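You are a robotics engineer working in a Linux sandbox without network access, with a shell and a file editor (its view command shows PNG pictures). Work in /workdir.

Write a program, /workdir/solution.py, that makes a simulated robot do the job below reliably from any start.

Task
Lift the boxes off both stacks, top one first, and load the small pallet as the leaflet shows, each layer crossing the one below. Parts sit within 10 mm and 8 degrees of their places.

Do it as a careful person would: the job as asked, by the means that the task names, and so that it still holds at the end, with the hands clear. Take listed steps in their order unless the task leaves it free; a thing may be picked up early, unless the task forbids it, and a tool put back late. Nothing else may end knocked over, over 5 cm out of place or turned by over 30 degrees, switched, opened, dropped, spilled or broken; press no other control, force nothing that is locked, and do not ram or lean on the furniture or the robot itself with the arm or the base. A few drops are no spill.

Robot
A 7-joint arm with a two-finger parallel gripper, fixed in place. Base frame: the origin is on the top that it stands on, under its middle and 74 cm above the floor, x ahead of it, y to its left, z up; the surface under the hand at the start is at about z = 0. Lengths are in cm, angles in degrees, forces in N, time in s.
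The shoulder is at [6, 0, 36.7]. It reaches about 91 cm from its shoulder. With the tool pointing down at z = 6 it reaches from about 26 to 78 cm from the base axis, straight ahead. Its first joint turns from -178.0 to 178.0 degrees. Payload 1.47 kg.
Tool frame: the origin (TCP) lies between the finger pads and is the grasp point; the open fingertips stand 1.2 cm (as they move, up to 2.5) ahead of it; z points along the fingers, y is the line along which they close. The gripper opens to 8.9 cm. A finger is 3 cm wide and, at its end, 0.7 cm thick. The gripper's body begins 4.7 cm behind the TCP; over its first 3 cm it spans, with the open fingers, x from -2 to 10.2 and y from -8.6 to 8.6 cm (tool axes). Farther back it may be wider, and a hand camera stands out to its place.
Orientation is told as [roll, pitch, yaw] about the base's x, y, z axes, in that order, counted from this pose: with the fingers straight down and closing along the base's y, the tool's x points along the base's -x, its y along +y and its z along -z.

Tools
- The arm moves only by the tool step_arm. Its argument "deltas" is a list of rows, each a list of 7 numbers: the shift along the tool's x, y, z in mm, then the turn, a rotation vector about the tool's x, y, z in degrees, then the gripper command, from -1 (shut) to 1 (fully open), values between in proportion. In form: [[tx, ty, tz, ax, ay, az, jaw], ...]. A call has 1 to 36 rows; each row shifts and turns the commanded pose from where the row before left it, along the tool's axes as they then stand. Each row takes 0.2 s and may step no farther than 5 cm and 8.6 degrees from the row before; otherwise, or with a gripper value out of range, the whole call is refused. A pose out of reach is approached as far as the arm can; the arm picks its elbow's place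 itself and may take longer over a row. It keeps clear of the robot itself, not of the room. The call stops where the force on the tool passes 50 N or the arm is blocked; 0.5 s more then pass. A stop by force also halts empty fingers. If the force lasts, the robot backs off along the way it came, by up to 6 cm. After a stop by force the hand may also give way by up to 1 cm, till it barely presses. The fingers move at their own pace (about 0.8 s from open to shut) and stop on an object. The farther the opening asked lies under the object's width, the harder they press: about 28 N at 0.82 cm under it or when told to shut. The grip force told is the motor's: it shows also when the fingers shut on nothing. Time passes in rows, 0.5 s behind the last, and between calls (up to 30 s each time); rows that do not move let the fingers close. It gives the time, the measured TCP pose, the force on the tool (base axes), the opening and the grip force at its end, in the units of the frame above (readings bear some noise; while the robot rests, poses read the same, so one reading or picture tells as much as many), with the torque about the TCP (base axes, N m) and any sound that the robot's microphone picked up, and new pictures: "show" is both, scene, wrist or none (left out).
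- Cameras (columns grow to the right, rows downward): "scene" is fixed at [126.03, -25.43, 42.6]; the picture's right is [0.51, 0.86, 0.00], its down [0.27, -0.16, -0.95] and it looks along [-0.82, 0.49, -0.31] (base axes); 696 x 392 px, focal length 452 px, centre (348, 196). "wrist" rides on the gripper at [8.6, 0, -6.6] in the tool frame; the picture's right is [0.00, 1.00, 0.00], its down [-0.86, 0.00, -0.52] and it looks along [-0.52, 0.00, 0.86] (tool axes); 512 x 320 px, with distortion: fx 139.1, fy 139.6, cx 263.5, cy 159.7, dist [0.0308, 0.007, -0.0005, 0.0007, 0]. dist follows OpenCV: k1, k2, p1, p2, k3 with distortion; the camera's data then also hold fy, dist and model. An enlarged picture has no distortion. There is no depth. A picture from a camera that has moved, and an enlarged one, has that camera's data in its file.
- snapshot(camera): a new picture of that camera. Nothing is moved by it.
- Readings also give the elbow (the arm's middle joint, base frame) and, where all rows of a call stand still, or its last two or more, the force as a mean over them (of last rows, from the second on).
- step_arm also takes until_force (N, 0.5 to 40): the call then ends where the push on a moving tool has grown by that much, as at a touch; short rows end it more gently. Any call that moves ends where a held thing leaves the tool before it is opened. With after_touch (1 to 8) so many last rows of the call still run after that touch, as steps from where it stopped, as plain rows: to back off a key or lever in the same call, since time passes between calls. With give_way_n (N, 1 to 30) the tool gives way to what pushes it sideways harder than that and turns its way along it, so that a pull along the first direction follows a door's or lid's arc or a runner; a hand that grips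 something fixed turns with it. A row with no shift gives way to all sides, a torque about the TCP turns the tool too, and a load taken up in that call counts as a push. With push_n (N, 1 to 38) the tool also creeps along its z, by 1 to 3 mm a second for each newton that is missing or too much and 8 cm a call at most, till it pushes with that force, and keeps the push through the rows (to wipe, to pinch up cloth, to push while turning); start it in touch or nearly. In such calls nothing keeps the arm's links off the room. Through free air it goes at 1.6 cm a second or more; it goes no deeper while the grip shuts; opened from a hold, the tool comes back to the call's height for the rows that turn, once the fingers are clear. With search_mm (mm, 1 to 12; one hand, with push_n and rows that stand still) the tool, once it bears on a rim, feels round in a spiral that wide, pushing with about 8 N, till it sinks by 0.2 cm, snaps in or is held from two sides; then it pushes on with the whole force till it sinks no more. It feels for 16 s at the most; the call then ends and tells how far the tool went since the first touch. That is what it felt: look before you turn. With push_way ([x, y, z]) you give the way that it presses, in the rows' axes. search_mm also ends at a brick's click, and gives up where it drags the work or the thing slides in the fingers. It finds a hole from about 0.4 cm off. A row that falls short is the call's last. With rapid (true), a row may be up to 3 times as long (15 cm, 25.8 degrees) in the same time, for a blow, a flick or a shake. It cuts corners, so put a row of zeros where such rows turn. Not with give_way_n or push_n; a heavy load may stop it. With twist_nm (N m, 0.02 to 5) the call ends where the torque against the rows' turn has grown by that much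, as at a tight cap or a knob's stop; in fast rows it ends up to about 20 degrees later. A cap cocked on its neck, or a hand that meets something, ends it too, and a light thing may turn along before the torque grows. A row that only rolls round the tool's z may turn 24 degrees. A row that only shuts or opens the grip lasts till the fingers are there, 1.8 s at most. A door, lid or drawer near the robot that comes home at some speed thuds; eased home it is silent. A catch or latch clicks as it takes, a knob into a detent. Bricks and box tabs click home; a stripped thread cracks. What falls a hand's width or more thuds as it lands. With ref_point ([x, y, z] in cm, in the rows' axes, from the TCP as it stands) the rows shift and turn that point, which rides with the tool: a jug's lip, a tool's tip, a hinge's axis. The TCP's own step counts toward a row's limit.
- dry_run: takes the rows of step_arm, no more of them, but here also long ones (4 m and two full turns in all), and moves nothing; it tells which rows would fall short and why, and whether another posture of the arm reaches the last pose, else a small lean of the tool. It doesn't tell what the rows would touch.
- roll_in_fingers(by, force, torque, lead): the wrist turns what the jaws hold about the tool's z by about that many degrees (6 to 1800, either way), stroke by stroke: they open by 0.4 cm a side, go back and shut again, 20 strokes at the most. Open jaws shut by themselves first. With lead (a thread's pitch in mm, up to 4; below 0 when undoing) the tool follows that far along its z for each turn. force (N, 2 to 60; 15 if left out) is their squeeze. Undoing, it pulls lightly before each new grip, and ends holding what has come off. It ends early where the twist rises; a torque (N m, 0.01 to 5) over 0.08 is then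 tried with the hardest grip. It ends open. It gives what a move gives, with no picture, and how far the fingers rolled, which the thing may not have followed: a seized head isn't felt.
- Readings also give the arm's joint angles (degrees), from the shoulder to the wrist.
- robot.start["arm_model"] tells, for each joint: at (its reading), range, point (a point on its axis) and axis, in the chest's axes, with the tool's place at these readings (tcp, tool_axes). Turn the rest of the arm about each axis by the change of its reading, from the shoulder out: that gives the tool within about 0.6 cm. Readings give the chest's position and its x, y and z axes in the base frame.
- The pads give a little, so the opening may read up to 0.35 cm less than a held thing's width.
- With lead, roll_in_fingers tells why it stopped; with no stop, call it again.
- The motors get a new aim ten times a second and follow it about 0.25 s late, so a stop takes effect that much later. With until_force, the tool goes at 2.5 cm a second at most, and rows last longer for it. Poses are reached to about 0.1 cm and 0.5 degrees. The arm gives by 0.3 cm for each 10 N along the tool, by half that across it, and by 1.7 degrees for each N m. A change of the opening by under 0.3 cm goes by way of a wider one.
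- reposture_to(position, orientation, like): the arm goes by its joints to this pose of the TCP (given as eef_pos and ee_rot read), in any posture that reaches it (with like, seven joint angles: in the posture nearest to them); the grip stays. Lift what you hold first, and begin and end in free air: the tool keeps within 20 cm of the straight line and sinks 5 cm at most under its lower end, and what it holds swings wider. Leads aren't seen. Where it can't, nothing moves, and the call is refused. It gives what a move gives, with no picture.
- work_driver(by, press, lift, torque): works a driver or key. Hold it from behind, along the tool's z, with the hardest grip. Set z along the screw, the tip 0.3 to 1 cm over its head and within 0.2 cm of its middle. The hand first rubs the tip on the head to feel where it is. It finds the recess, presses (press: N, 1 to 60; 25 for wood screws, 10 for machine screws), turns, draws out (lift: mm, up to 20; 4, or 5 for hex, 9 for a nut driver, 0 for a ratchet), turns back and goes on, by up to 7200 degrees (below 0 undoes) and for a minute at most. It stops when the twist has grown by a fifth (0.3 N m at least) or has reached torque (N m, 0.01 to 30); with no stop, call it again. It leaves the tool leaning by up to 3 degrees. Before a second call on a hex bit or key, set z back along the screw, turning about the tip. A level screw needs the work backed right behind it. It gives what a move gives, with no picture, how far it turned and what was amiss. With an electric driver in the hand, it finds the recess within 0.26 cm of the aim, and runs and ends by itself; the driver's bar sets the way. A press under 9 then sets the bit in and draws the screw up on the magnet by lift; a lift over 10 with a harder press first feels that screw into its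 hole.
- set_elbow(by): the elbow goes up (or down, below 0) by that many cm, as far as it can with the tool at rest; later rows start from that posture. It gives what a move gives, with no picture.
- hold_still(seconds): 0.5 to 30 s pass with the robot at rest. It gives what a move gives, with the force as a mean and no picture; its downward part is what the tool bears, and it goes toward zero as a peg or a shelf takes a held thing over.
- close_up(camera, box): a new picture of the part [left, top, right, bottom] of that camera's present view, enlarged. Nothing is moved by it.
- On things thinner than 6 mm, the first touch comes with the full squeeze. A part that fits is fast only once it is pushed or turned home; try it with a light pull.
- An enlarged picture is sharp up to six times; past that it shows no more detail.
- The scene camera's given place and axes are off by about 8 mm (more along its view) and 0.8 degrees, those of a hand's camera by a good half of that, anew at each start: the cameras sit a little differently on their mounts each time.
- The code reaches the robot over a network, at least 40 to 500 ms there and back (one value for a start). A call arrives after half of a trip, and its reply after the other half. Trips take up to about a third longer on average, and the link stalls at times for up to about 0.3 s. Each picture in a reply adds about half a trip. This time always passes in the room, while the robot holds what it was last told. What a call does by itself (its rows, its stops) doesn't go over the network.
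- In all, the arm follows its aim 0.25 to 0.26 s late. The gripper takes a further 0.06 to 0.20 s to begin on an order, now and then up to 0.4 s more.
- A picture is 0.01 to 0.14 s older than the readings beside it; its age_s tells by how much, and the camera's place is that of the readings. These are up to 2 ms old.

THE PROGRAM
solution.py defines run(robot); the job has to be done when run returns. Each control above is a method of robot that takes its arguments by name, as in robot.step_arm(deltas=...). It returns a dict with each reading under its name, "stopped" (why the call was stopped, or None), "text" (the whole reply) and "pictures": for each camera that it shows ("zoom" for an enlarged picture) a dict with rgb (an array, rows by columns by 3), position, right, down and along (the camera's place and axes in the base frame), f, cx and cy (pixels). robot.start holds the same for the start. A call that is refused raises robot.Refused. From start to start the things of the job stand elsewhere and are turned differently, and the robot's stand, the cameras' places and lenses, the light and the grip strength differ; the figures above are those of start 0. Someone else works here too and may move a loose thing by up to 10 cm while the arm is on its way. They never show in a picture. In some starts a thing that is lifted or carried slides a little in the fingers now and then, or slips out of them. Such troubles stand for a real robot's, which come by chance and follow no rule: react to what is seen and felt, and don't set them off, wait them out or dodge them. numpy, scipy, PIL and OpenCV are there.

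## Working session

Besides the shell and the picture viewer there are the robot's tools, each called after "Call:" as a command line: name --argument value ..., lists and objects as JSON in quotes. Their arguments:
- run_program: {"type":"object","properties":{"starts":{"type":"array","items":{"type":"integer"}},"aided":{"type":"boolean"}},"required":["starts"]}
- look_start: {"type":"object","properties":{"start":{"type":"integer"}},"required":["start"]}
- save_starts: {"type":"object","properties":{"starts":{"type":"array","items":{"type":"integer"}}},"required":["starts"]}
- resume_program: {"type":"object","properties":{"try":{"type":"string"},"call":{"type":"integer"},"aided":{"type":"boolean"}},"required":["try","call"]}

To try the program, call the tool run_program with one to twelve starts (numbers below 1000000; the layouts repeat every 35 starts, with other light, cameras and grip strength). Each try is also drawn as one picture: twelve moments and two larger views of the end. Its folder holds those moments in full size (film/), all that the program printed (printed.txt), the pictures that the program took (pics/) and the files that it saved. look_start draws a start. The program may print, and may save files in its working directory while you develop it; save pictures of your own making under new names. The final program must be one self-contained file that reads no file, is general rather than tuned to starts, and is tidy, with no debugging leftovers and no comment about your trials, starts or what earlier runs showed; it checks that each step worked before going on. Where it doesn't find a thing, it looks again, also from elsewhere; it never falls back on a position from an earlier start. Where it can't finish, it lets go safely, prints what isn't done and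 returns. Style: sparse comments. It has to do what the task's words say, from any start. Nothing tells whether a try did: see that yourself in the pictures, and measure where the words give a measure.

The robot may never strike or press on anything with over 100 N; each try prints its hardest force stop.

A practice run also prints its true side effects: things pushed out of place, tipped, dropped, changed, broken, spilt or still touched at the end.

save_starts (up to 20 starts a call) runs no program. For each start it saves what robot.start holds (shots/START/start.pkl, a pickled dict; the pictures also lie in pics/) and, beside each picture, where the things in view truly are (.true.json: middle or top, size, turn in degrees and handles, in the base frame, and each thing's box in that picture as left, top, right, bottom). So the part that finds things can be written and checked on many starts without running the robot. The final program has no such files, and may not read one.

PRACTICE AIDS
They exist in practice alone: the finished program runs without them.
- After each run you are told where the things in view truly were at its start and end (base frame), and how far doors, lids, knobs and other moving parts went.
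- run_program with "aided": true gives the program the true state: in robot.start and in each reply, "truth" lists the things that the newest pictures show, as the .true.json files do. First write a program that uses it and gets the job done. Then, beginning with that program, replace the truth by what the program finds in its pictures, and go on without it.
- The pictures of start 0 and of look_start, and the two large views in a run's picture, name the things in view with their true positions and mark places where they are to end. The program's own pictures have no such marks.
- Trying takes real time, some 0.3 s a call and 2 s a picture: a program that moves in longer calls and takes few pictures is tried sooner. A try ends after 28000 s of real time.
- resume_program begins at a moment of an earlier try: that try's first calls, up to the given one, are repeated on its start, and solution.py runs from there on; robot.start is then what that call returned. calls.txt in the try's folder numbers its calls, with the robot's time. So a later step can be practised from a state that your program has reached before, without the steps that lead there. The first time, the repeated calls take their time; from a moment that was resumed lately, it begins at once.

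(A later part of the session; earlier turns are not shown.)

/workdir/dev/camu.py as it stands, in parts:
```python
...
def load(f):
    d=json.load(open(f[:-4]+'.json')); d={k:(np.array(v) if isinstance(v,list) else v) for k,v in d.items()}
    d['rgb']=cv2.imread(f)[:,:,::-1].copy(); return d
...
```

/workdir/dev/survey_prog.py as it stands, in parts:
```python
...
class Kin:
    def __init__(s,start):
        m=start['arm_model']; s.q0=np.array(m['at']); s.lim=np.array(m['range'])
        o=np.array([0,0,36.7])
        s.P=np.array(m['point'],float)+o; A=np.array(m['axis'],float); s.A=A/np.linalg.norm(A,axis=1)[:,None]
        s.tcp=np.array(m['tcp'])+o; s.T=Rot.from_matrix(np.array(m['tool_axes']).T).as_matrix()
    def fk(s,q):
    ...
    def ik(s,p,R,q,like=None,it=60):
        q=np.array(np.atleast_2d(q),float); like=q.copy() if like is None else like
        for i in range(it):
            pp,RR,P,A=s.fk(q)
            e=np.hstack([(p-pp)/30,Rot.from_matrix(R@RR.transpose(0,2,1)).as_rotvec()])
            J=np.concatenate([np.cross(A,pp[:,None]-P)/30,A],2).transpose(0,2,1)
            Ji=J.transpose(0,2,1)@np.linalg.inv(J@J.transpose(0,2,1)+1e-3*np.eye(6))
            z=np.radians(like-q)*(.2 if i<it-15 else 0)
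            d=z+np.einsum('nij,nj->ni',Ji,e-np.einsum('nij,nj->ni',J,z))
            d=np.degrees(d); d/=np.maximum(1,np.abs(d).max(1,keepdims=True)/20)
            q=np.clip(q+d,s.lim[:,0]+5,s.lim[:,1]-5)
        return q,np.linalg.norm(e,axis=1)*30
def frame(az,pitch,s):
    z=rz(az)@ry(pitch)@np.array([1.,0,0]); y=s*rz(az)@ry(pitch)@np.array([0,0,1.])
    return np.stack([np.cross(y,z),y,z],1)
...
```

View /workdir/tmp/a.png

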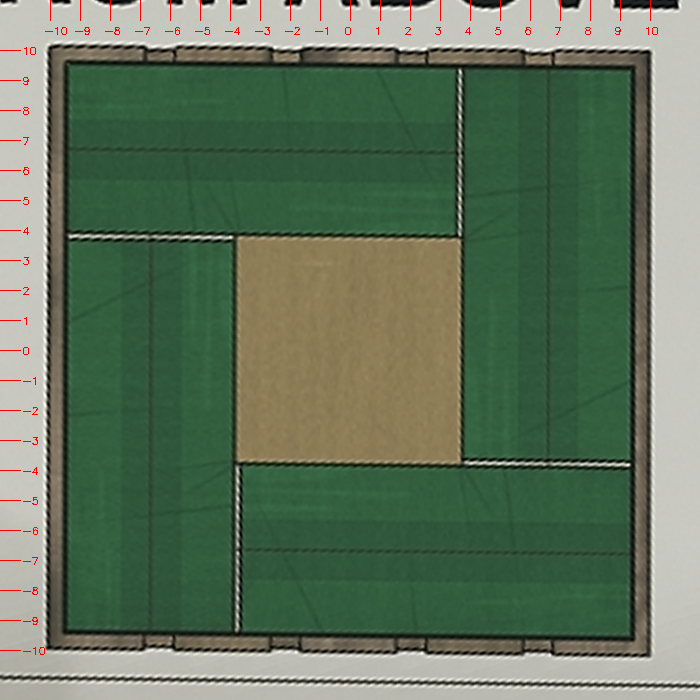

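```bash
cd /workdir; cat > dev/p1_geo.py <<'E'
"""Loads the small pallet as its leaflet shows: the wide box, then three crossed pinwheels.

Lengths are in cm, angles in degrees, poses are 4 x 4 matrices in the base frame.
"""
import itertools

import cv2
import numpy as np
from scipy import ndimage, optimize
from scipy.spatial.transform import Rotation

CARTON = (13.0, 5.6, 4.8)
SIZES = {'pallet': (20.0, 20.0, 3.1), 'wide': (19.0, 19.0, 5.0),
         'brown': CARTON, 'white': CARTON, 'green': CARTON}
LAYERS = (('brown', -1), ('white', 1), ('green', -1))   # kind, and the way its pinwheel turns
LEAFLET_GAP, WORKING_GAP = 0.25, 0.5
OPEN = 8.9
SHOULDER = np.array([6.0, 0.0, 36.7])
DOWN = np.diag([-1.0, 1.0, -1.0, 1.0])


class Trouble(Exception):
    """A step did not work out."""


# ---------------------------------------------------------------- geometry

def shift(x=0.0, y=0.0, z=0.0):
    pose = np.eye(4)
    pose[:3, 3] = x, y, z
    return pose


def turn(axis, angle):
    i, j = {'x': (1, 2), 'y': (2, 0), 'z': (0, 1)}[axis]
    c, s = np.cos(np.radians(angle)), np.sin(np.radians(angle))
    pose = np.eye(4)
    pose[[i, i, j, j], [i, j, i, j]] = c, -s, s, c
    return pose


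def nudge(six):
    pose = shift(*six[:3])
    pose[:3, :3] = Rotation.from_rotvec(six[3:6], degrees=True).as_matrix()
    return pose


inv = np.linalg.inv


def apply(pose, points):
    return points @ np.swapaxes(pose[..., :3, :3], -1, -2) + pose[..., None, :3, 3]


def yaw_of(pose):
    return np.degrees(np.arctan2(pose[1, 0], pose[0, 0]))


def tilt_of(pose):
    return np.degrees(np.arccos(np.clip(pose[2, 2], -1, 1)))


def bearing(point):
    return np.degrees(np.arctan2(point[1] - SHOULDER[1], point[0] - SHOULDER[0]))


def wrap(angle, period=360):
    return (angle + period / 2) % period - period / 2


def raised(pose, height):
    """The pose, lifted to that height if it lies lower."""
    return shift(z=max(0.0, height - pose[2, 3])) @ pose


def difference(a, b):
    """Shift (base axes) and rotation vector (axes of a) from poses a to poses b."""
    spin = Rotation.from_matrix(np.swapaxes(a[..., :3, :3], -1, -2) @ b[..., :3, :3])
    return b[..., :3, 3] - a[..., :3, 3], spin.as_rotvec(degrees=True)


def steps_needed(a, b, step, swing):
    way, spin = difference(a, b)
    return max(np.linalg.norm(way, axis=-1).max() / step, np.linalg.norm(spin, axis=-1).max() / swing)


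def between(a, b, share):
    way, spin = difference(a, b)
    pose = a.copy()
    pose[..., :3, 3] += way * share
    pose[..., :3, :3] = a[..., :3, :3] @ Rotation.from_rotvec(spin * share, degrees=True).as_matrix()
    return pose


class Block:
    def __init__(self, kind, pose, size=None):
        self.kind, self.pose = kind, pose
        self.half = np.array(SIZES[kind] if size is None else size) / 2

    @property
    def centre(self):
        return self.pose[:3, 3]

    @property
    def top(self):
        return self.centre[2] + np.abs(self.pose[2, :3]) @ self.half

    def distance(self, points):
        out = np.abs((points - self.centre) @ self.pose[:3, :3]) - self.half
        return np.linalg.norm(np.maximum(out, 0), axis=-1) + np.minimum(out.max(-1), 0)

    def hides(self, eye, points):
        """Which of the points have this block between them and the eye."""
        start = (eye - self.centre) @ self.pose[:3, :3]
        rays = (points - eye) @ self.pose[:3, :3] + 1e-9
        a, b = (-self.half - start) / rays, (self.half - start) / rays
        return np.maximum(np.minimum(a, b).max(-1), 0) < np.minimum(np.maximum(a, b).min(-1), 0.99)

    def skin(self, counts=(5, 3, 2)):
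        grid = itertools.product(*(np.linspace(-1, 1, n) for n in counts))
        return np.array(list(grid)) * self.half


# ---------------------------------------------------------------- the robot's shape

STAND = [Block('plate', shift(0.2, 3.8, 5), (29.4, 35.2, 10)),
         Block('post', shift(-10, 16, 50), (8, 8, 100))]
TRUNK = Block('trunk', shift(6, 0, 27), (13, 13, 34))


def tip_ahead(opening):
    """How far the fingertips stand ahead of the TCP; they swing on 5.5 cm links."""
    return np.sqrt(5.5 ** 2 - (opening / 2 - 0.9) ** 2) - 3.0


def hand_spheres(opening):
    """Rows of x, y, z and radius in the tool frame."""
    h, t, shut = opening / 2, tip_ahead(opening), OPEN - opening
    finger = [(1.15, h + .33, t - .33, .33), (1.15, h + .33, t - 1.8, .33), (1.15, h + .33, t - 3.3, .33),
              (.55, h + .65, t - 1.4, .62), (.55, h + .65, t - 2.9, .62), (.7, h + .7, t - 4.3, .8),
              (.4, h + 2.5, t - 6.1, 1.0), (.2, 7.85 - .36 * shut, -6.5 + .42 * shut, .8)]
    fingers = [(sx * x, sy * y, z, r) for x, y, z, r in finger for sx in (-1, 1) for sy in (-1, 1)]
    body = [(0, y, -6.9, 2.3) for y in (-3.3, 0, 3.3)] + [(0, y, -11, 4) for y in (-1.6, 1.6)]
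    camera = [(9.2, 0, -7.6, 2.4), (6, 0, -10.5, 1.5)]
    wrist = [(0, 0, -15, 4.8), (0, 0, -19, 5.2), (0, 0, -23, 5), (0, 0, -27, 5)]
    return np.array(fingers + body + camera + wrist)


class Room:
    """What the arm has to keep clear of: the things of the job, and a distance map of all else."""
    CELL = 1.5

    def __init__(self):
        self.things = []
        self.field = self.to_cells = None

    def of_kind(self, *kinds):
        return [thing for thing in self.things if thing.kind in kinds]

    def skyline(self, but=None):
        return max([10.0] + [thing.top for thing in self.things if thing is not but])

    def distance(self, points, but=()):
        gap = points[..., 2].copy()
        if self.field is not None:
            cells = apply(self.to_cells, points.reshape(-1, 3)).T
            mapped = ndimage.map_coordinates(self.field, cells, order=1, mode='nearest')
            gap = np.minimum(gap, mapped.reshape(gap.shape))
        for block in STAND + [thing for thing in self.things if thing not in but]:
            near = np.linalg.norm(points - block.centre, axis=-1) < np.linalg.norm(block.half) + 12
            gap[near] = np.minimum(gap[near], block.distance(points[near]))
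        return gap

    def clearance(self, poses, spheres, but=()):
        """The least gap for each pose of the spheres."""
        points = apply(poses, spheres[:, :3])
        return (np.minimum(self.distance(points, but), TRUNK.distance(points)) - spheres[:, 3]).min(-1)


class Kinematics:
    """The arm's model; every method works on many postures at once."""
    REACH, WRIST_OFFSET, WRIST_BEHIND = 64.88, 7.6, 24.7

    def __init__(self, start):
        model, chest = start['arm_model'], np.array([0, 0, SHOULDER[2]])
        self.at, self.limits = np.array(model['at']), np.array(model['range'])
        self.points = np.array(model['point']) + chest
        self.axes = np.array(model['axis']) / np.linalg.norm(model['axis'], axis=1)[:, None]
        self.tool = shift(*(model['tcp'] + chest))
        self.tool[:3, :3] = Rotation.from_matrix(np.transpose(model['tool_axes'])).as_matrix()

    def forward(self, q):
        chain, points, axes = np.tile(np.eye(4), (len(q), 1, 1)), [], []
        for point, axis, angle in zip(self.points, self.axes, np.radians(q - self.at).T):
            points.append(chain[:, :3, :3] @ point + chain[:, :3, 3])
            axes.append(chain[:, :3, :3] @ axis)
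            k, angle = np.cross(np.eye(3), axis), angle[:, None, None]
            chain[:, :3, :3] = chain[:, :3, :3] @ (np.eye(3) + np.sin(angle) * k + (1 - np.cos(angle)) * k @ k)
            chain[:, :3, 3] = points[-1] - chain[:, :3, :3] @ point
        return chain @ self.tool, np.stack(points, 1), np.stack(axes, 1)

    def approach(self, q, goal, rounds, like=None):
        """Least-motion steps toward the goal, as the arm itself takes them. Gives postures and misses."""
        for _ in range(rounds):
            tool, points, axes = self.forward(q)
            way, spin = difference(tool, goal)
            error = np.hstack([way / 30, np.radians(np.einsum('nij,nj->ni', tool[:, :3, :3], spin))])
            cols = np.concatenate([np.cross(axes, tool[:, None, :3, 3] - points) / 30, axes], 2)
            rows = cols.transpose(0, 2, 1)
            drift = np.zeros_like(q) if like is None else 0.2 * np.radians(like - q)
            wanted = error[..., None] - rows @ drift[..., None]
            step = np.degrees(drift + (cols @ np.linalg.solve(rows @ cols + 3e-4 * np.eye(6), wanted))[..., 0])
            q = q + step / np.maximum(1, np.abs(step).max(1, keepdims=True) / 20)
            q = np.clip(q, self.limits[:, 0], self.limits[:, 1])
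        return q, 30 * np.linalg.norm(error, axis=1)

    def solve(self, goals, seeds):
        q, _ = self.approach(seeds, goals, 30, like=seeds)
        return self.approach(q, goals, 12)

    def follow(self, q, stops):
        """Postures along straight moves through stops (candidates x stops x 4 x 4), and the worst miss."""
        trail, worst, here = [q], np.zeros(len(q)), self.forward(q)[0]
        for stop in np.swapaxes(stops, 0, 1):
            count = int(steps_needed(here, stop, 3, 8)) + 1
            for i in range(count):
                q, miss = self.approach(q, between(here, stop, (i + 1) / count), 4)
                trail.append(q)
                worst = np.maximum(worst, miss)
            here = stop
        return np.stack(trail, 1), worst

    def spare_reach(self, goals):
        """By how much the outstretched arm would overshoot these poses."""
        local = apply(inv(goals), SHOULDER[None])[..., 0, :]
        across = np.hypot(local[..., 0], local[..., 1]) - self.WRIST_OFFSET
        return self.REACH - np.hypot(across, local[..., 2] + self.WRIST_BEHIND)

    def ease(self, trail, room, spheres=None, but=()):
        """The least room, in cm, that the links have along each trail; 5 degrees from a stop count as 1."""
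        q = trail.reshape(-1, 7)
        tool, points, axes = self.forward(q)
        elbow, wrist = points[:, 3], points[:, 4]
        upper = np.stack([SHOULDER + (elbow - SHOULDER) * s for s in (0.35, 0.7, 1)], 1)
        fore = np.stack([wrist - axes[:, 4] * back for back in (0, 7, 14, 21, 28)], 1)
        hand = hand_spheres(OPEN)[32:39]
        hand_points = apply(tool, hand[:, :3])
        to_links = np.linalg.norm(hand_points[:, :, None] - np.hstack([upper, fore[:, 1:]])[:, None], axis=-1)
        gaps = [room.distance(upper).min(1) - 7, room.distance(fore).min(1) - 6.5,
                TRUNK.distance(fore[:, :3]).min(1) - 5, (to_links.min(2) - hand[:, 3]).min(1) - 5.5,
                np.minimum(q - self.limits[:, 0], self.limits[:, 1] - q).min(1) / 5 - 1]
        if spheres is not None:
            gaps.append(room.clearance(tool, spheres, but))
        return np.min(gaps, axis=0).reshape(trail.shape[:2]).min(1)
E
cat > dev/p2_arm.py <<'E'


# ---------------------------------------------------------------- moving

class Arm:
    def __init__(self, robot, room):
        self.robot, self.room = robot, room
        self.model = Kinematics(robot.start)
        self.reading = robot.start
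        self.aim, self.jaw = self.pose, OPEN

    @property
    def pose(self):
        pose = shift(*self.reading['eef_pos'])
        pose[:3, :3] = Rotation.from_euler('xyz', self.reading['ee_rot'], degrees=True).as_matrix()
        return pose @ DOWN

    @property
    def joints(self):
        return np.array([self.reading['joint angles']], float)

    @property
    def opening(self):
        return self.reading['opening']

    def rows(self, poses, jaws):
        rows = []
        for here, there, jaw in zip([self.aim] + poses, poses, jaws):
            way, spin = difference(here, there)
            rows.append([float(v) for v in (*(10 * way @ here[:3, :3]), *spin, 2 * jaw / OPEN - 1)])
        return rows

    def play(self, poses, jaws=None, **options):
        """One row for each pose. Tells whether all of them ran."""
        jaws = [self.jaw] * len(poses) if jaws is None else jaws
        for i in range(0, len(poses), 36):
            part, openings = poses[i:i + 36], jaws[i:i + 36]
            self.reading = self.robot.step_arm(deltas=self.rows(part, openings), **options)
            self.aim, self.jaw = part[-1], openings[-1]
            if self.reading['stopped'] or steps_needed(self.pose, self.aim, 1, 3) > 1:
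                self.aim = self.pose
                return False
        return True

    def spaced(self, stops, step):
        """Poses through the stops, at most a step apart, that start and end gently."""
        stops = [self.aim, *stops]
        marks = np.cumsum([0] + [steps_needed(a, b, step, min(7, 3 * step)) + 1e-6 for a, b in zip(stops, stops[1:])])
        poses = []
        for a, b, begin, end in zip(stops, stops[1:], marks, marks[1:]):
            ticks = [begin]
            while ticks[-1] < end:
                ticks.append(ticks[-1] + min(1, 0.35 + 0.5 * min(ticks[-1], marks[-1] - ticks[-1])))
            poses += [between(a, b, (tick - begin) / (ticks[-1] - begin)) for tick in ticks[1:]]
        return poses

    def move(self, *stops, step=3.5, **options):
        return self.play(self.spaced(stops, step), **options)

    def go(self, *stops, **options):
        if not self.move(*stops, **options):
            raise Trouble(f"a move ended short ({self.reading['stopped'] or 'out of reach'})")

    def settle(self, goal):
        """Takes out what is left between the goal and the measured pose."""
        if 1 < steps_needed(self.pose, goal, 0.12, 0.5) < 6:
            self.play([goal @ inv(self.pose) @ self.aim] * 2)

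    def reaches(self, *stops):
        reply = self.robot.dry_run(deltas=self.rows(list(stops), [self.jaw] * len(stops)))
        return 'every row is in reach' in reply['text']

    def grip(self, opening):
        self.play([self.aim], [opening])

    def holds(self, width):
        return self.jaw == 0 and width - 0.6 < self.opening < width + 2.2

    def rise(self, height):
        """Goes up to that height, and inward where the arm would run out of reach."""
        if self.aim[2, 3] < height - 0.5:
            goal = raised(self.aim, height)
            inward = shift(*(-turn('z', bearing(goal[:3, 3]))[:3, 0]))
            for _ in range(15):
                if self.model.spare_reach(goal) < 1:
                    goal = inward @ goal
            self.go(goal)

    def seeds(self, goal, sideways=False):
        """First guesses of the posture, elbow up."""
        wrist = apply(goal, np.array([[0, 0, -self.model.WRIST_BEHIND]]))[0]
        swings = itertools.product((0, -50, 50), (-100, 0, 100), (-90, 90)) if sideways else \
            itertools.product((0,), (0,), (-100, 0, 100))
        return np.array([[bearing(wrist) - j3 / 2, 15, j3, 105, j5, 70, j7] for j3, j5, j7 in swings], float)

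    def options(self, routes, sideways=False):
        """Ways for the arm to follow the routes: which route each is for, and its trail of postures."""
        seeds = [self.seeds(route[0], sideways) for route in routes]
        which = np.repeat(np.arange(len(routes)), len(seeds[0]))
        routes = np.array(routes)[which]
        q, miss = self.model.solve(routes[:, 0], np.vstack(seeds))
        fits = miss < 0.1
        if not fits.any():
            return which[:0], np.zeros((0, 1, 7))
        trail, miss = self.model.follow(q[fits], routes[fits])
        return which[fits][miss < 0.15], trail[miss < 0.15]

    def way_is_clear(self, start, end):
        trail = np.linspace(start, end, 25)[None, 1:-1]
        return self.model.ease(trail, self.room, hand_spheres(OPEN))[0] > 0.5

    def swing(self, q, depth=2):
        goal = self.model.forward(q[None])[0][0]
        angles = Rotation.from_matrix((goal @ DOWN)[:3, :3]).as_euler('xyz', degrees=True)
        try:
            self.reading = self.robot.reposture_to(position=goal[:3, 3].tolist(), orientation=angles.tolist(),
                                                   like=q.tolist())
        except self.robot.Refused:
            if not depth:
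                raise Trouble('the arm found no way to its next posture') from None
            self.swing((self.joints[0] + q) / 2, depth - 1)
            return self.swing(q, depth - 1)
        self.aim = self.pose if self.reading['stopped'] else goal
        if self.reading['stopped']:
            raise Trouble(f"a change of posture ended short ({self.reading['stopped']})")

    def travel(self, q):
        """Takes the empty hand over everything to that posture."""
        goal = self.model.forward(q[None])[0]
        for extra in (4, 10, 18, 26):
            height = self.room.skyline() + extra
            here = self.model.approach(self.joints, raised(self.aim, height)[None], 15)[0][0]
            there = self.model.approach(q[None], raised(goal[0], height)[None], 15)[0][0]
            if self.way_is_clear(here, there):
                self.rise(height)
                self.swing(there)
                if steps_needed(self.aim, goal[0], 0.3, 1) > 1:
                    self.go(goal[0])
                return
        raise Trouble('no clear way for the arm')
E
cat > dev/truthroom.py <<'E'
KIND={'wide':'wide','brow':'brown','whit':'white','gree':'green','smal':'pallet'}
def blocks_from_truth(T):
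    return [Block(KIND[t['name'][:4]],shift(*t['centre'])@turn('z',t['yaw'])) for t in T if t['name'][:4] in KIND]
def room_from_truth(T):
    room=Room(); room.things=blocks_from_truth(T); P=room.of_kind('pallet')[0]
    bench=shift(*P.centre[:2])@turn('z',yaw_of(P.pose))
    L=[t for t in T if 'leaflet' in t['name']]
    lp=shift(*L[0]['centre'][:2])@turn('z',L[0]['yaw']) if L else bench@shift(16,30)
    C=1.5; org=bench@shift(-90,-60,0); g=np.stack(np.meshgrid(np.arange(120),np.arange(90),np.arange(44),indexing='ij'),-1)*C
    pts=apply(org,g.reshape(-1,3)); l=apply(inv(lp),pts); b=apply(inv(bench),pts)
    occ=((np.abs(l[:,0])<21)&(np.abs(l[:,1])<9.7)&(l[:,2]<(l[:,1]+9.7)*1.4))|((b[:,1]>55)&(b[:,2]<60))
    room.field=ndimage.distance_transform_edt(~occ.reshape(g.shape[:3]))*C-C/2
    room.to_cells=np.diag([1/C,1/C,1/C,1])@inv(org)
    return room
E
cat > dev/layouts.py <<'E'
import json,pickle,glob,numpy as np,re
L={i:{} for i in range(35)}
def add(i,T):
    for t in T:
        k=(t['name'],)+tuple(np.round(t['centre'],1))
        if not any(o[0]==k[0] and np.linalg.norm(np.subtract(o[1:],k[1:]))<1 for o in L[i%35]): L[i%35][k]=t
for i in range(35):
    for c in ('scene','wrist'): add(i,json.load(open(f'shots/{i}/pics/000_{c}.true.json'))['things'])
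for f in glob.glob('runs/*/survey.pkl'): add(int(re.search(r'start(\d+)',f).group(1)),pickle.load(open(f,'rb'))[1])
add(9,[dict(name='small pallet',centre=[42.4,-4.2,1.6],yaw=45.)]); add(19,[dict(name='small pallet',centre=[52,12,1.6],yaw=0.)])
add(0,[dict(name='pallet load leaflet',centre=[70,49.2,13.3],yaw=-10.)])
out={}
for i in range(35):
    T=list(L[i].values()); W=[t for t in T if t['name'][:4]=='wide'][0]; a=np.radians(W['yaw'])
    for s in (-1,1):
        for n,z in (('brown gearbox box',12),('white coupling box',7.2),('green filter box',2.4)):
            c=[W['centre'][0]+s*4.7*np.cos(a),W['centre'][1]+s*4.7*np.sin(a),z]
            if not any(t['name']==n and np.linalg.norm(np.subtract(t['centre'],c))<1.5 for t in T): T.append(dict(name=n,centre=c,yaw=W['yaw']+89))
    out[i]=T
print([len(t) for t in out.values()])
pickle.dump(out,open('dev/layouts.pkl','wb'))
E
python3 dev/layouts.py
```

```text
[15, 15, 15, 15, 14, 14, 14, 14, 15, 15, 15, 14, 14, 15, 14, 15, 15, 14, 15, 14, 15, 14, 14, 15, 14, 15, 15, 15, 14, 15, 14, 14, 14, 14, 14]
```

```bash
cd /workdir; ls; ls dev; cat dev/p1_geo.py
```

```text
dev
pics
runs
shots
solution.py
start0
tmp
base0.py
base1.py
camu.py
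kin0.py
layouts.pkl
layouts.py
p1_geo.py
p2_arm.py
sheet.py
survey_prog.py
truthroom.py
"""Loads the small pallet as its leaflet shows: the wide box, then three crossed pinwheels.

Lengths are in cm, angles in degrees, poses are 4 x 4 matrices in the base frame.
"""
import itertools

import cv2
import numpy as np
from scipy import ndimage, optimize
from scipy.spatial.transform import Rotation

CARTON = (13.0, 5.6, 4.8)
SIZES = {'pallet': (20.0, 20.0, 3.1), 'wide': (19.0, 19.0, 5.0),
         'brown': CARTON, 'white': CARTON, 'green': CARTON}
LAYERS = (('brown', -1), ('white', 1), ('green', -1))   # kind, and the way its pinwheel turns
LEAFLET_GAP, WORKING_GAP = 0.25, 0.5
OPEN = 8.9
SHOULDER = np.array([6.0, 0.0, 36.7])
DOWN = np.diag([-1.0, 1.0, -1.0, 1.0])


class Trouble(Exception):
    """A step did not work out."""


# ---------------------------------------------------------------- geometry

def shift(x=0.0, y=0.0, z=0.0):
    pose = np.eye(4)
    pose[:3, 3] = x, y, z
    return pose


def turn(axis, angle):
    i, j = {'x': (1, 2), 'y': (2, 0), 'z': (0, 1)}[axis]
    c, s = np.cos(np.radians(angle)), np.sin(np.radians(angle))
    pose = np.eye(4)
    pose[[i, i, j, j], [i, j, i, j]] = c, -s, s, c
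    return pose


def nudge(six):
    pose = shift(*six[:3])
    pose[:3, :3] = Rotation.from_rotvec(six[3:6], degrees=True).as_matrix()
    return pose


inv = np.linalg.inv


def apply(pose, points):
    return points @ np.swapaxes(pose[..., :3, :3], -1, -2) + pose[..., None, :3, 3]


def yaw_of(pose):
    return np.degrees(np.arctan2(pose[1, 0], pose[0, 0]))


def tilt_of(pose):
    return np.degrees(np.arccos(np.clip(pose[2, 2], -1, 1)))


def bearing(point):
    return np.degrees(np.arctan2(point[1] - SHOULDER[1], point[0] - SHOULDER[0]))


def wrap(angle, period=360):
    return (angle + period / 2) % period - period / 2


def raised(pose, height):
    """The pose, lifted to that height if it lies lower."""
    return shift(z=max(0.0, height - pose[2, 3])) @ pose


def difference(a, b):
    """Shift (base axes) and rotation vector (axes of a) from poses a to poses b."""
    spin = Rotation.from_matrix(np.swapaxes(a[..., :3, :3], -1, -2) @ b[..., :3, :3])
    return b[..., :3, 3] - a[..., :3, 3], spin.as_rotvec(degrees=True)


def steps_needed(a, b, step, swing):
    way, spin = difference(a, b)
    return max(np.linalg.norm(way, axis=-1).max() / step, np.linalg.norm(spin, axis=-1).max() / swing)


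def between(a, b, share):
    way, spin = difference(a, b)
    pose = a.copy()
    pose[..., :3, 3] += way * share
    pose[..., :3, :3] = a[..., :3, :3] @ Rotation.from_rotvec(spin * share, degrees=True).as_matrix()
    return pose


class Block:
    def __init__(self, kind, pose, size=None):
        self.kind, self.pose = kind, pose
        self.half = np.array(SIZES[kind] if size is None else size) / 2

    @property
    def centre(self):
        return self.pose[:3, 3]

    @property
    def top(self):
        return self.centre[2] + np.abs(self.pose[2, :3]) @ self.half

    def distance(self, points):
        out = np.abs((points - self.centre) @ self.pose[:3, :3]) - self.half
        return np.linalg.norm(np.maximum(out, 0), axis=-1) + np.minimum(out.max(-1), 0)

    def hides(self, eye, points):
        """Which of the points have this block between them and the eye."""
        start = (eye - self.centre) @ self.pose[:3, :3]
        rays = (points - eye) @ self.pose[:3, :3] + 1e-9
        a, b = (-self.half - start) / rays, (self.half - start) / rays
        return np.maximum(np.minimum(a, b).max(-1), 0) < np.minimum(np.maximum(a, b).min(-1), 0.99)

    def skin(self, counts=(5, 3, 2)):
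        grid = itertools.product(*(np.linspace(-1, 1, n) for n in counts))
        return np.array(list(grid)) * self.half


# ---------------------------------------------------------------- the robot's shape

STAND = [Block('plate', shift(0.2, 3.8, 5), (29.4, 35.2, 10)),
         Block('post', shift(-10, 16, 50), (8, 8, 100))]
TRUNK = Block('trunk', shift(6, 0, 27), (13, 13, 34))


def tip_ahead(opening):
    """How far the fingertips stand ahead of the TCP; they swing on 5.5 cm links."""
    return np.sqrt(5.5 ** 2 - (opening / 2 - 0.9) ** 2) - 3.0


def hand_spheres(opening):
    """Rows of x, y, z and radius in the tool frame."""
    h, t, shut = opening / 2, tip_ahead(opening), OPEN - opening
    finger = [(1.15, h + .33, t - .33, .33), (1.15, h + .33, t - 1.8, .33), (1.15, h + .33, t - 3.3, .33),
              (.55, h + .65, t - 1.4, .62), (.55, h + .65, t - 2.9, .62), (.7, h + .7, t - 4.3, .8),
              (.4, h + 2.5, t - 6.1, 1.0), (.2, 7.85 - .36 * shut, -6.5 + .42 * shut, .8)]
    fingers = [(sx * x, sy * y, z, r) for x, y, z, r in finger for sx in (-1, 1) for sy in (-1, 1)]
    body = [(0, y, -6.9, 2.3) for y in (-3.3, 0, 3.3)] + [(0, y, -11, 4) for y in (-1.6, 1.6)]
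    camera = [(9.2, 0, -7.6, 2.4), (6, 0, -10.5, 1.5)]
    wrist = [(0, 0, -15, 4.8), (0, 0, -19, 5.2), (0, 0, -23, 5), (0, 0, -27, 5)]
    return np.array(fingers + body + camera + wrist)


class Room:
    """What the arm has to keep clear of: the things of the job, and a distance map of all else."""
    CELL = 1.5

    def __init__(self):
        self.things = []
        self.field = self.to_cells = None

    def of_kind(self, *kinds):
        return [thing for thing in self.things if thing.kind in kinds]

    def skyline(self, but=None):
        return max([10.0] + [thing.top for thing in self.things if thing is not but])

    def distance(self, points, but=()):
        gap = points[..., 2].copy()
        if self.field is not None:
            cells = apply(self.to_cells, points.reshape(-1, 3)).T
            mapped = ndimage.map_coordinates(self.field, cells, order=1, mode='nearest')
            gap = np.minimum(gap, mapped.reshape(gap.shape))
        for block in STAND + [thing for thing in self.things if thing not in but]:
            near = np.linalg.norm(points - block.centre, axis=-1) < np.linalg.norm(block.half) + 12
            gap[near] = np.minimum(gap[near], block.distance(points[near]))
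        return gap

    def clearance(self, poses, spheres, but=()):
        """The least gap for each pose of the spheres."""
        points = apply(poses, spheres[:, :3])
        return (np.minimum(self.distance(points, but), TRUNK.distance(points)) - spheres[:, 3]).min(-1)


class Kinematics:
    """The arm's model; every method works on many postures at once."""
    REACH, WRIST_OFFSET, WRIST_BEHIND = 64.88, 7.6, 24.7

    def __init__(self, start):
        model, chest = start['arm_model'], np.array([0, 0, SHOULDER[2]])
        self.at, self.limits = np.array(model['at']), np.array(model['range'])
        self.points = np.array(model['point']) + chest
        self.axes = np.array(model['axis']) / np.linalg.norm(model['axis'], axis=1)[:, None]
        self.tool = shift(*(model['tcp'] + chest))
        self.tool[:3, :3] = Rotation.from_matrix(np.transpose(model['tool_axes'])).as_matrix()

    def forward(self, q):
        chain, points, axes = np.tile(np.eye(4), (len(q), 1, 1)), [], []
        for point, axis, angle in zip(self.points, self.axes, np.radians(q - self.at).T):
            points.append(chain[:, :3, :3] @ point + chain[:, :3, 3])
            axes.append(chain[:, :3, :3] @ axis)
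            k, angle = np.cross(np.eye(3), axis), angle[:, None, None]
            chain[:, :3, :3] = chain[:, :3, :3] @ (np.eye(3) + np.sin(angle) * k + (1 - np.cos(angle)) * k @ k)
            chain[:, :3, 3] = points[-1] - chain[:, :3, :3] @ point
        return chain @ self.tool, np.stack(points, 1), np.stack(axes, 1)

    def approach(self, q, goal, rounds, like=None):
        """Least-motion steps toward the goal, as the arm itself takes them. Gives postures and misses."""
        for _ in range(rounds):
            tool, points, axes = self.forward(q)
            way, spin = difference(tool, goal)
            error = np.hstack([way / 30, np.radians(np.einsum('nij,nj->ni', tool[:, :3, :3], spin))])
            cols = np.concatenate([np.cross(axes, tool[:, None, :3, 3] - points) / 30, axes], 2)
            rows = cols.transpose(0, 2, 1)
            drift = np.zeros_like(q) if like is None else 0.2 * np.radians(like - q)
            wanted = error[..., None] - rows @ drift[..., None]
            step = np.degrees(drift + (cols @ np.linalg.solve(rows @ cols + 3e-4 * np.eye(6), wanted))[..., 0])
            q = q + step / np.maximum(1, np.abs(step).max(1, keepdims=True) / 20)
            q = np.clip(q, self.limits[:, 0], self.limits[:, 1])
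        return q, 30 * np.linalg.norm(error, axis=1)

    def solve(self, goals, seeds):
        q, _ = self.approach(seeds, goals, 30, like=seeds)
        return self.approach(q, goals, 12)

    def follow(self, q, stops):
        """Postures along straight moves through stops (candidates x stops x 4 x 4), and the worst miss."""
        trail, worst, here = [q], np.zeros(len(q)), self.forward(q)[0]
        for stop in np.swapaxes(stops, 0, 1):
            count = int(steps_needed(here, stop, 3, 8)) + 1
            for i in range(count):
                q, miss = self.approach(q, between(here, stop, (i + 1) / count), 4)
                trail.append(q)
                worst = np.maximum(worst, miss)
            here = stop
        return np.stack(trail, 1), worst

    def spare_reach(self, goals):
        """By how much the outstretched arm would overshoot these poses."""
        local = apply(inv(goals), SHOULDER[None])[..., 0, :]
        across = np.hypot(local[..., 0], local[..., 1]) - self.WRIST_OFFSET
        return self.REACH - np.hypot(across, local[..., 2] + self.WRIST_BEHIND)

    def ease(self, trail, room, spheres=None, but=()):
        """The least room, in cm, that the links have along each trail; 5 degrees from a stop count as 1."""
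        q = trail.reshape(-1, 7)
        tool, points, axes = self.forward(q)
        elbow, wrist = points[:, 3], points[:, 4]
        upper = np.stack([SHOULDER + (elbow - SHOULDER) * s for s in (0.35, 0.7, 1)], 1)
        fore = np.stack([wrist - axes[:, 4] * back for back in (0, 7, 14, 21, 28)], 1)
        hand = hand_spheres(OPEN)[32:39]
        hand_points = apply(tool, hand[:, :3])
        to_links = np.linalg.norm(hand_points[:, :, None] - np.hstack([upper, fore[:, 1:]])[:, None], axis=-1)
        gaps = [room.distance(upper).min(1) - 7, room.distance(fore).min(1) - 6.5,
                TRUNK.distance(fore[:, :3]).min(1) - 5, (to_links.min(2) - hand[:, 3]).min(1) - 5.5,
                np.minimum(q - self.limits[:, 0], self.limits[:, 1] - q).min(1) / 5 - 1]
        if spheres is not None:
            gaps.append(room.clearance(tool, spheres, but))
        return np.min(gaps, axis=0).reshape(trail.shape[:2]).min(1)
```

```bash
cd /workdir; cat dev/p2_arm.py; cat dev/truthroom.py; cat dev/base1.py; cat dev/camu.py; cat dev/sheet.py
```

```text
# ---------------------------------------------------------------- moving

class Arm:
    def __init__(self, robot, room):
        self.robot, self.room = robot, room
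        self.model = Kinematics(robot.start)
        self.reading = robot.start
        self.aim, self.jaw = self.pose, OPEN

    @property
    def pose(self):
        pose = shift(*self.reading['eef_pos'])
        pose[:3, :3] = Rotation.from_euler('xyz', self.reading['ee_rot'], degrees=True).as_matrix()
        return pose @ DOWN

    @property
    def joints(self):
        return np.array([self.reading['joint angles']], float)

    @property
    def opening(self):
        return self.reading['opening']

    def rows(self, poses, jaws):
        rows = []
        for here, there, jaw in zip([self.aim] + poses, poses, jaws):
            way, spin = difference(here, there)
            rows.append([float(v) for v in (*(10 * way @ here[:3, :3]), *spin, 2 * jaw / OPEN - 1)])
        return rows

    def play(self, poses, jaws=None, **options):
        """One row for each pose. Tells whether all of them ran."""
        jaws = [self.jaw] * len(poses) if jaws is None else jaws
        for i in range(0, len(poses), 36):
            part, openings = poses[i:i + 36], jaws[i:i + 36]
            self.reading = self.robot.step_arm(deltas=self.rows(part, openings), **options)
            self.aim, self.jaw = part[-1], openings[-1]
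            if self.reading['stopped'] or steps_needed(self.pose, self.aim, 1, 3) > 1:
                self.aim = self.pose
                return False
        return True

    def spaced(self, stops, step):
        """Poses through the stops, at most a step apart, that start and end gently."""
        stops = [self.aim, *stops]
        marks = np.cumsum([0] + [steps_needed(a, b, step, min(7, 3 * step)) + 1e-6 for a, b in zip(stops, stops[1:])])
        poses = []
        for a, b, begin, end in zip(stops, stops[1:], marks, marks[1:]):
            ticks = [begin]
            while ticks[-1] < end:
                ticks.append(ticks[-1] + min(1, 0.35 + 0.5 * min(ticks[-1], marks[-1] - ticks[-1])))
            poses += [between(a, b, (tick - begin) / (ticks[-1] - begin)) for tick in ticks[1:]]
        return poses

    def move(self, *stops, step=3.5, **options):
        return self.play(self.spaced(stops, step), **options)

    def go(self, *stops, **options):
        if not self.move(*stops, **options):
            raise Trouble(f"a move ended short ({self.reading['stopped'] or 'out of reach'})")

    def settle(self, goal):
        """Takes out what is left between the goal and the measured pose."""
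        if 1 < steps_needed(self.pose, goal, 0.12, 0.5) < 6:
            self.play([goal @ inv(self.pose) @ self.aim] * 2)

    def reaches(self, *stops):
        reply = self.robot.dry_run(deltas=self.rows(list(stops), [self.jaw] * len(stops)))
        return 'every row is in reach' in reply['text']

    def grip(self, opening):
        self.play([self.aim], [opening])

    def holds(self, width):
        return self.jaw == 0 and width - 0.6 < self.opening < width + 2.2

    def rise(self, height):
        """Goes up to that height, and inward where the arm would run out of reach."""
        if self.aim[2, 3] < height - 0.5:
            goal = raised(self.aim, height)
            inward = shift(*(-turn('z', bearing(goal[:3, 3]))[:3, 0]))
            for _ in range(15):
                if self.model.spare_reach(goal) < 1:
                    goal = inward @ goal
            self.go(goal)

    def seeds(self, goal, sideways=False):
        """First guesses of the posture, elbow up."""
        wrist = apply(goal, np.array([[0, 0, -self.model.WRIST_BEHIND]]))[0]
        swings = itertools.product((0, -50, 50), (-100, 0, 100), (-90, 90)) if sideways else \
            itertools.product((0,), (0,), (-100, 0, 100))
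        return np.array([[bearing(wrist) - j3 / 2, 15, j3, 105, j5, 70, j7] for j3, j5, j7 in swings], float)

    def options(self, routes, sideways=False):
        """Ways for the arm to follow the routes: which route each is for, and its trail of postures."""
        seeds = [self.seeds(route[0], sideways) for route in routes]
        which = np.repeat(np.arange(len(routes)), len(seeds[0]))
        routes = np.array(routes)[which]
        q, miss = self.model.solve(routes[:, 0], np.vstack(seeds))
        fits = miss < 0.1
        if not fits.any():
            return which[:0], np.zeros((0, 1, 7))
        trail, miss = self.model.follow(q[fits], routes[fits])
        return which[fits][miss < 0.15], trail[miss < 0.15]

    def way_is_clear(self, start, end):
        trail = np.linspace(start, end, 25)[None, 1:-1]
        return self.model.ease(trail, self.room, hand_spheres(OPEN))[0] > 0.5

    def swing(self, q, depth=2):
        goal = self.model.forward(q[None])[0][0]
        angles = Rotation.from_matrix((goal @ DOWN)[:3, :3]).as_euler('xyz', degrees=True)
        try:
            self.reading = self.robot.reposture_to(position=goal[:3, 3].tolist(), orientation=angles.tolist(),
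                                                   like=q.tolist())
        except self.robot.Refused:
            if not depth:
                raise Trouble('the arm found no way to its next posture') from None
            self.swing((self.joints[0] + q) / 2, depth - 1)
            return self.swing(q, depth - 1)
        self.aim = self.pose if self.reading['stopped'] else goal
        if self.reading['stopped']:
            raise Trouble(f"a change of posture ended short ({self.reading['stopped']})")

    def travel(self, q):
        """Takes the empty hand over everything to that posture."""
        goal = self.model.forward(q[None])[0]
        for extra in (4, 10, 18, 26):
            height = self.room.skyline() + extra
            here = self.model.approach(self.joints, raised(self.aim, height)[None], 15)[0][0]
            there = self.model.approach(q[None], raised(goal[0], height)[None], 15)[0][0]
            if self.way_is_clear(here, there):
                self.rise(height)
                self.swing(there)
                if steps_needed(self.aim, goal[0], 0.3, 1) > 1:
                    self.go(goal[0])
                return
        raise Trouble('no clear way for the arm')
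KIND={'wide':'wide','brow':'brown','whit':'white','gree':'green','smal':'pallet'}
def blocks_from_truth(T):
    return [Block(KIND[t['name'][:4]],shift(*t['centre'])@turn('z',t['yaw'])) for t in T if t['name'][:4] in KIND]
def room_from_truth(T):
    room=Room(); room.things=blocks_from_truth(T); P=room.of_kind('pallet')[0]
    bench=shift(*P.centre[:2])@turn('z',yaw_of(P.pose))
    L=[t for t in T if 'leaflet' in t['name']]
    lp=shift(*L[0]['centre'][:2])@turn('z',L[0]['yaw']) if L else bench@shift(16,30)
    C=1.5; org=bench@shift(-90,-60,0); g=np.stack(np.meshgrid(np.arange(120),np.arange(90),np.arange(44),indexing='ij'),-1)*C
    pts=apply(org,g.reshape(-1,3)); l=apply(inv(lp),pts); b=apply(inv(bench),pts)
    occ=((np.abs(l[:,0])<21)&(np.abs(l[:,1])<9.7)&(l[:,2]<(l[:,1]+9.7)*1.4))|((b[:,1]>55)&(b[:,2]<60))
    room.field=ndimage.distance_transform_edt(~occ.reshape(g.shape[:3]))*C-C/2
    room.to_cells=np.diag([1/C,1/C,1/C,1])@inv(org)
    return room
def frame(az,pitch,s):
    z=rz(az)@ry(pitch)@np.array([1.,0,0]); y=s*rz(az)@ry(pitch)@np.array([0,0,1.])
    return np.stack([np.cross(y,z),y,z],1)
def tip(o): 
    c=(o/2+2.6-3.5)/5.5
    return 1.2+5.5*np.sqrt(1-c*c)-4.2
class A:
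    def __init__(s,robot):
        s.robot=robot; s.r=robot.start; s.o=8.9; s.p,s.R=pose(s.r); s.K=Kin(robot.start)
    def log(s,t='',who=None):
        r=s.r; print(t,r['clock'],r['eef_pos'],r['ee_rot'],'q',np.round(r['joint angles']).astype(int).tolist(),'F',r['contact_force'],'T',r['wrist_torque'],'o',r['opening'],r['grip_force'],r['stopped'] or '', r.get('sound',''))
        if who:
            for t in s.find(who): print('      ',t['name'],t['centre'],t['yaw'],t['tilt'],t['foot_top_z'])
    def find(s,n): return [t for t in s.r['truth'] if t['name'].startswith(n)]
    def path(s,W,step=3.,turn=6.,**k):
        rs=[]
        for w in W:
            p,R=np.array(w[0],float),w[1]
            o=w[2] if len(w)>2 else s.o
            rr=rows(s.p,s.R,p,R,0,step,turn)
            for i,r in enumerate(rr): r[6]=float(np.clip((s.o+(o-s.o)*(i+1)/len(rr))/4.45-1,-1,1))
            rs+=rr; s.p,s.R,s.o=p,R,o
        while rs:
            s.r=s.robot.step_arm(deltas=rs[:36],**k); rs=rs[36:]
            if s.r['stopped']: s.p,s.R=pose(s.r); break
        return s.r
    def go(s,p,R=None,**k): return s.path([(p,s.R if R is None else R)],**k)
    def grip(s,o,**k):
        s.o=o; s.r=s.robot.step_arm(deltas=[[0,0,0,0,0,0,float(np.clip(o/4.45-1,-1,1))]],**k)
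    def rep(s,p,R,seed):
        q,e=s.K.ik(np.array(p,float),R,seed); print('plan',q[0],e)
        s.r=s.robot.reposture_to(position=[float(v) for v in p],orientation=rpy(R),like=q[0].tolist()); s.p,s.R=np.array(p,float),R; s.log('rep')
    def zoom(s,P,w=100):
        c=s.robot.start['pictures']['scene']; Q=np.array([c['right'],c['down'],c['along']])@(np.array(P)-c['position'])
        u,v=c['cx']+c['f']*Q[0]/Q[2],c['cy']+c['f']*Q[1]/Q[2]
        u=np.clip(u,w,696-w); v=np.clip(v,w*.56,392-w*.56)
        r=s.robot.close_up(camera='scene',box=[int(u-w),int(v-w*.56),int(u+w),int(v+w*.56)]); s.r['truth']=r['truth']
import numpy as np, cv2, json, pickle
def load(f):
    d=json.load(open(f[:-4]+'.json')); d={k:(np.array(v) if isinstance(v,list) else v) for k,v in d.items()}
    d['rgb']=cv2.imread(f)[:,:,::-1].copy(); return d
def proj(c,P):
    P=np.asarray(P,float); Q=(P-c['position'])@np.array([c['right'],c['down'],c['along']]).T
    z=np.maximum(Q[...,2],1e-3); x=Q[...,0]/z; y=Q[...,1]/z
    if 'dist' in c:
        k1,k2,p1,p2,k3=c['dist']; r2=x*x+y*y; k=1+k1*r2+k2*r2*r2
        x,y=x*k+2*p1*x*y+p2*(r2+2*x*x), y*k+p1*(r2+2*y*y)+2*p2*x*y
    return np.stack([c['f']*x+c['cx'],c.get('fy',c['f'])*y+c['cy']],-1)
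def warp(c,o,ex,ey,w,h):
    u,v=np.meshgrid(np.arange(w),np.arange(h)); P=np.array(o)+u[...,None]*np.array(ex)+v[...,None]*np.array(ey)
    m=proj(c,P).astype(np.float32); return cv2.remap(c['rgb'],m[...,0],m[...,1],cv2.INTER_LINEAR)
def grid(im,x0,y1,s):
    im=im.copy()
    for x in range(-100,100,10):
        u=int((x-x0)*s); cv2.line(im,(u,0),(u,im.shape[0]),(255,0,0) if x else (255,255,0),1); cv2.putText(im,str(x),(u+2,12),0,.4,(255,0,0))
    for y in range(-100,100,10):
        v=int((y1-y)*s); cv2.line(im,(0,v),(im.shape[1],v),(255,0,0) if y else (255,255,0),1); cv2.putText(im,str(y),(2,v-2),0,.4,(255,0,0))
    return im
import cv2,glob,numpy as np,sys
def sheet(fs,name,cols=3,w=None):
    ims=[]
    for f in fs:
        im=cv2.imread(f) if isinstance(f,str) else f
        if w: im=cv2.resize(im,(w,int(im.shape[0]*w/im.shape[1])),interpolation=cv2.INTER_AREA)
        if isinstance(f,str): cv2.putText(im,f.split('/')[1][4:]+' '+f.split('/')[-1][:-4],(3,14),0,0.45,(0,0,255),1)
        ims.append(im)
    H=max(i.shape[0] for i in ims); W=max(i.shape[1] for i in ims)
    ims=[cv2.copyMakeBorder(i,0,H-i.shape[0],0,W-i.shape[1],0) for i in ims]
    while len(ims)%cols: ims.append(ims[0]*0)
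    cv2.imwrite(name,np.vstack([np.hstack(ims[r:r+cols]) for r in range(0,len(ims),cols)]))
if __name__=='__main__':
    sheet(sys.argv[4:],sys.argv[1],int(sys.argv[2]),int(sys.argv[3]) or None)
```

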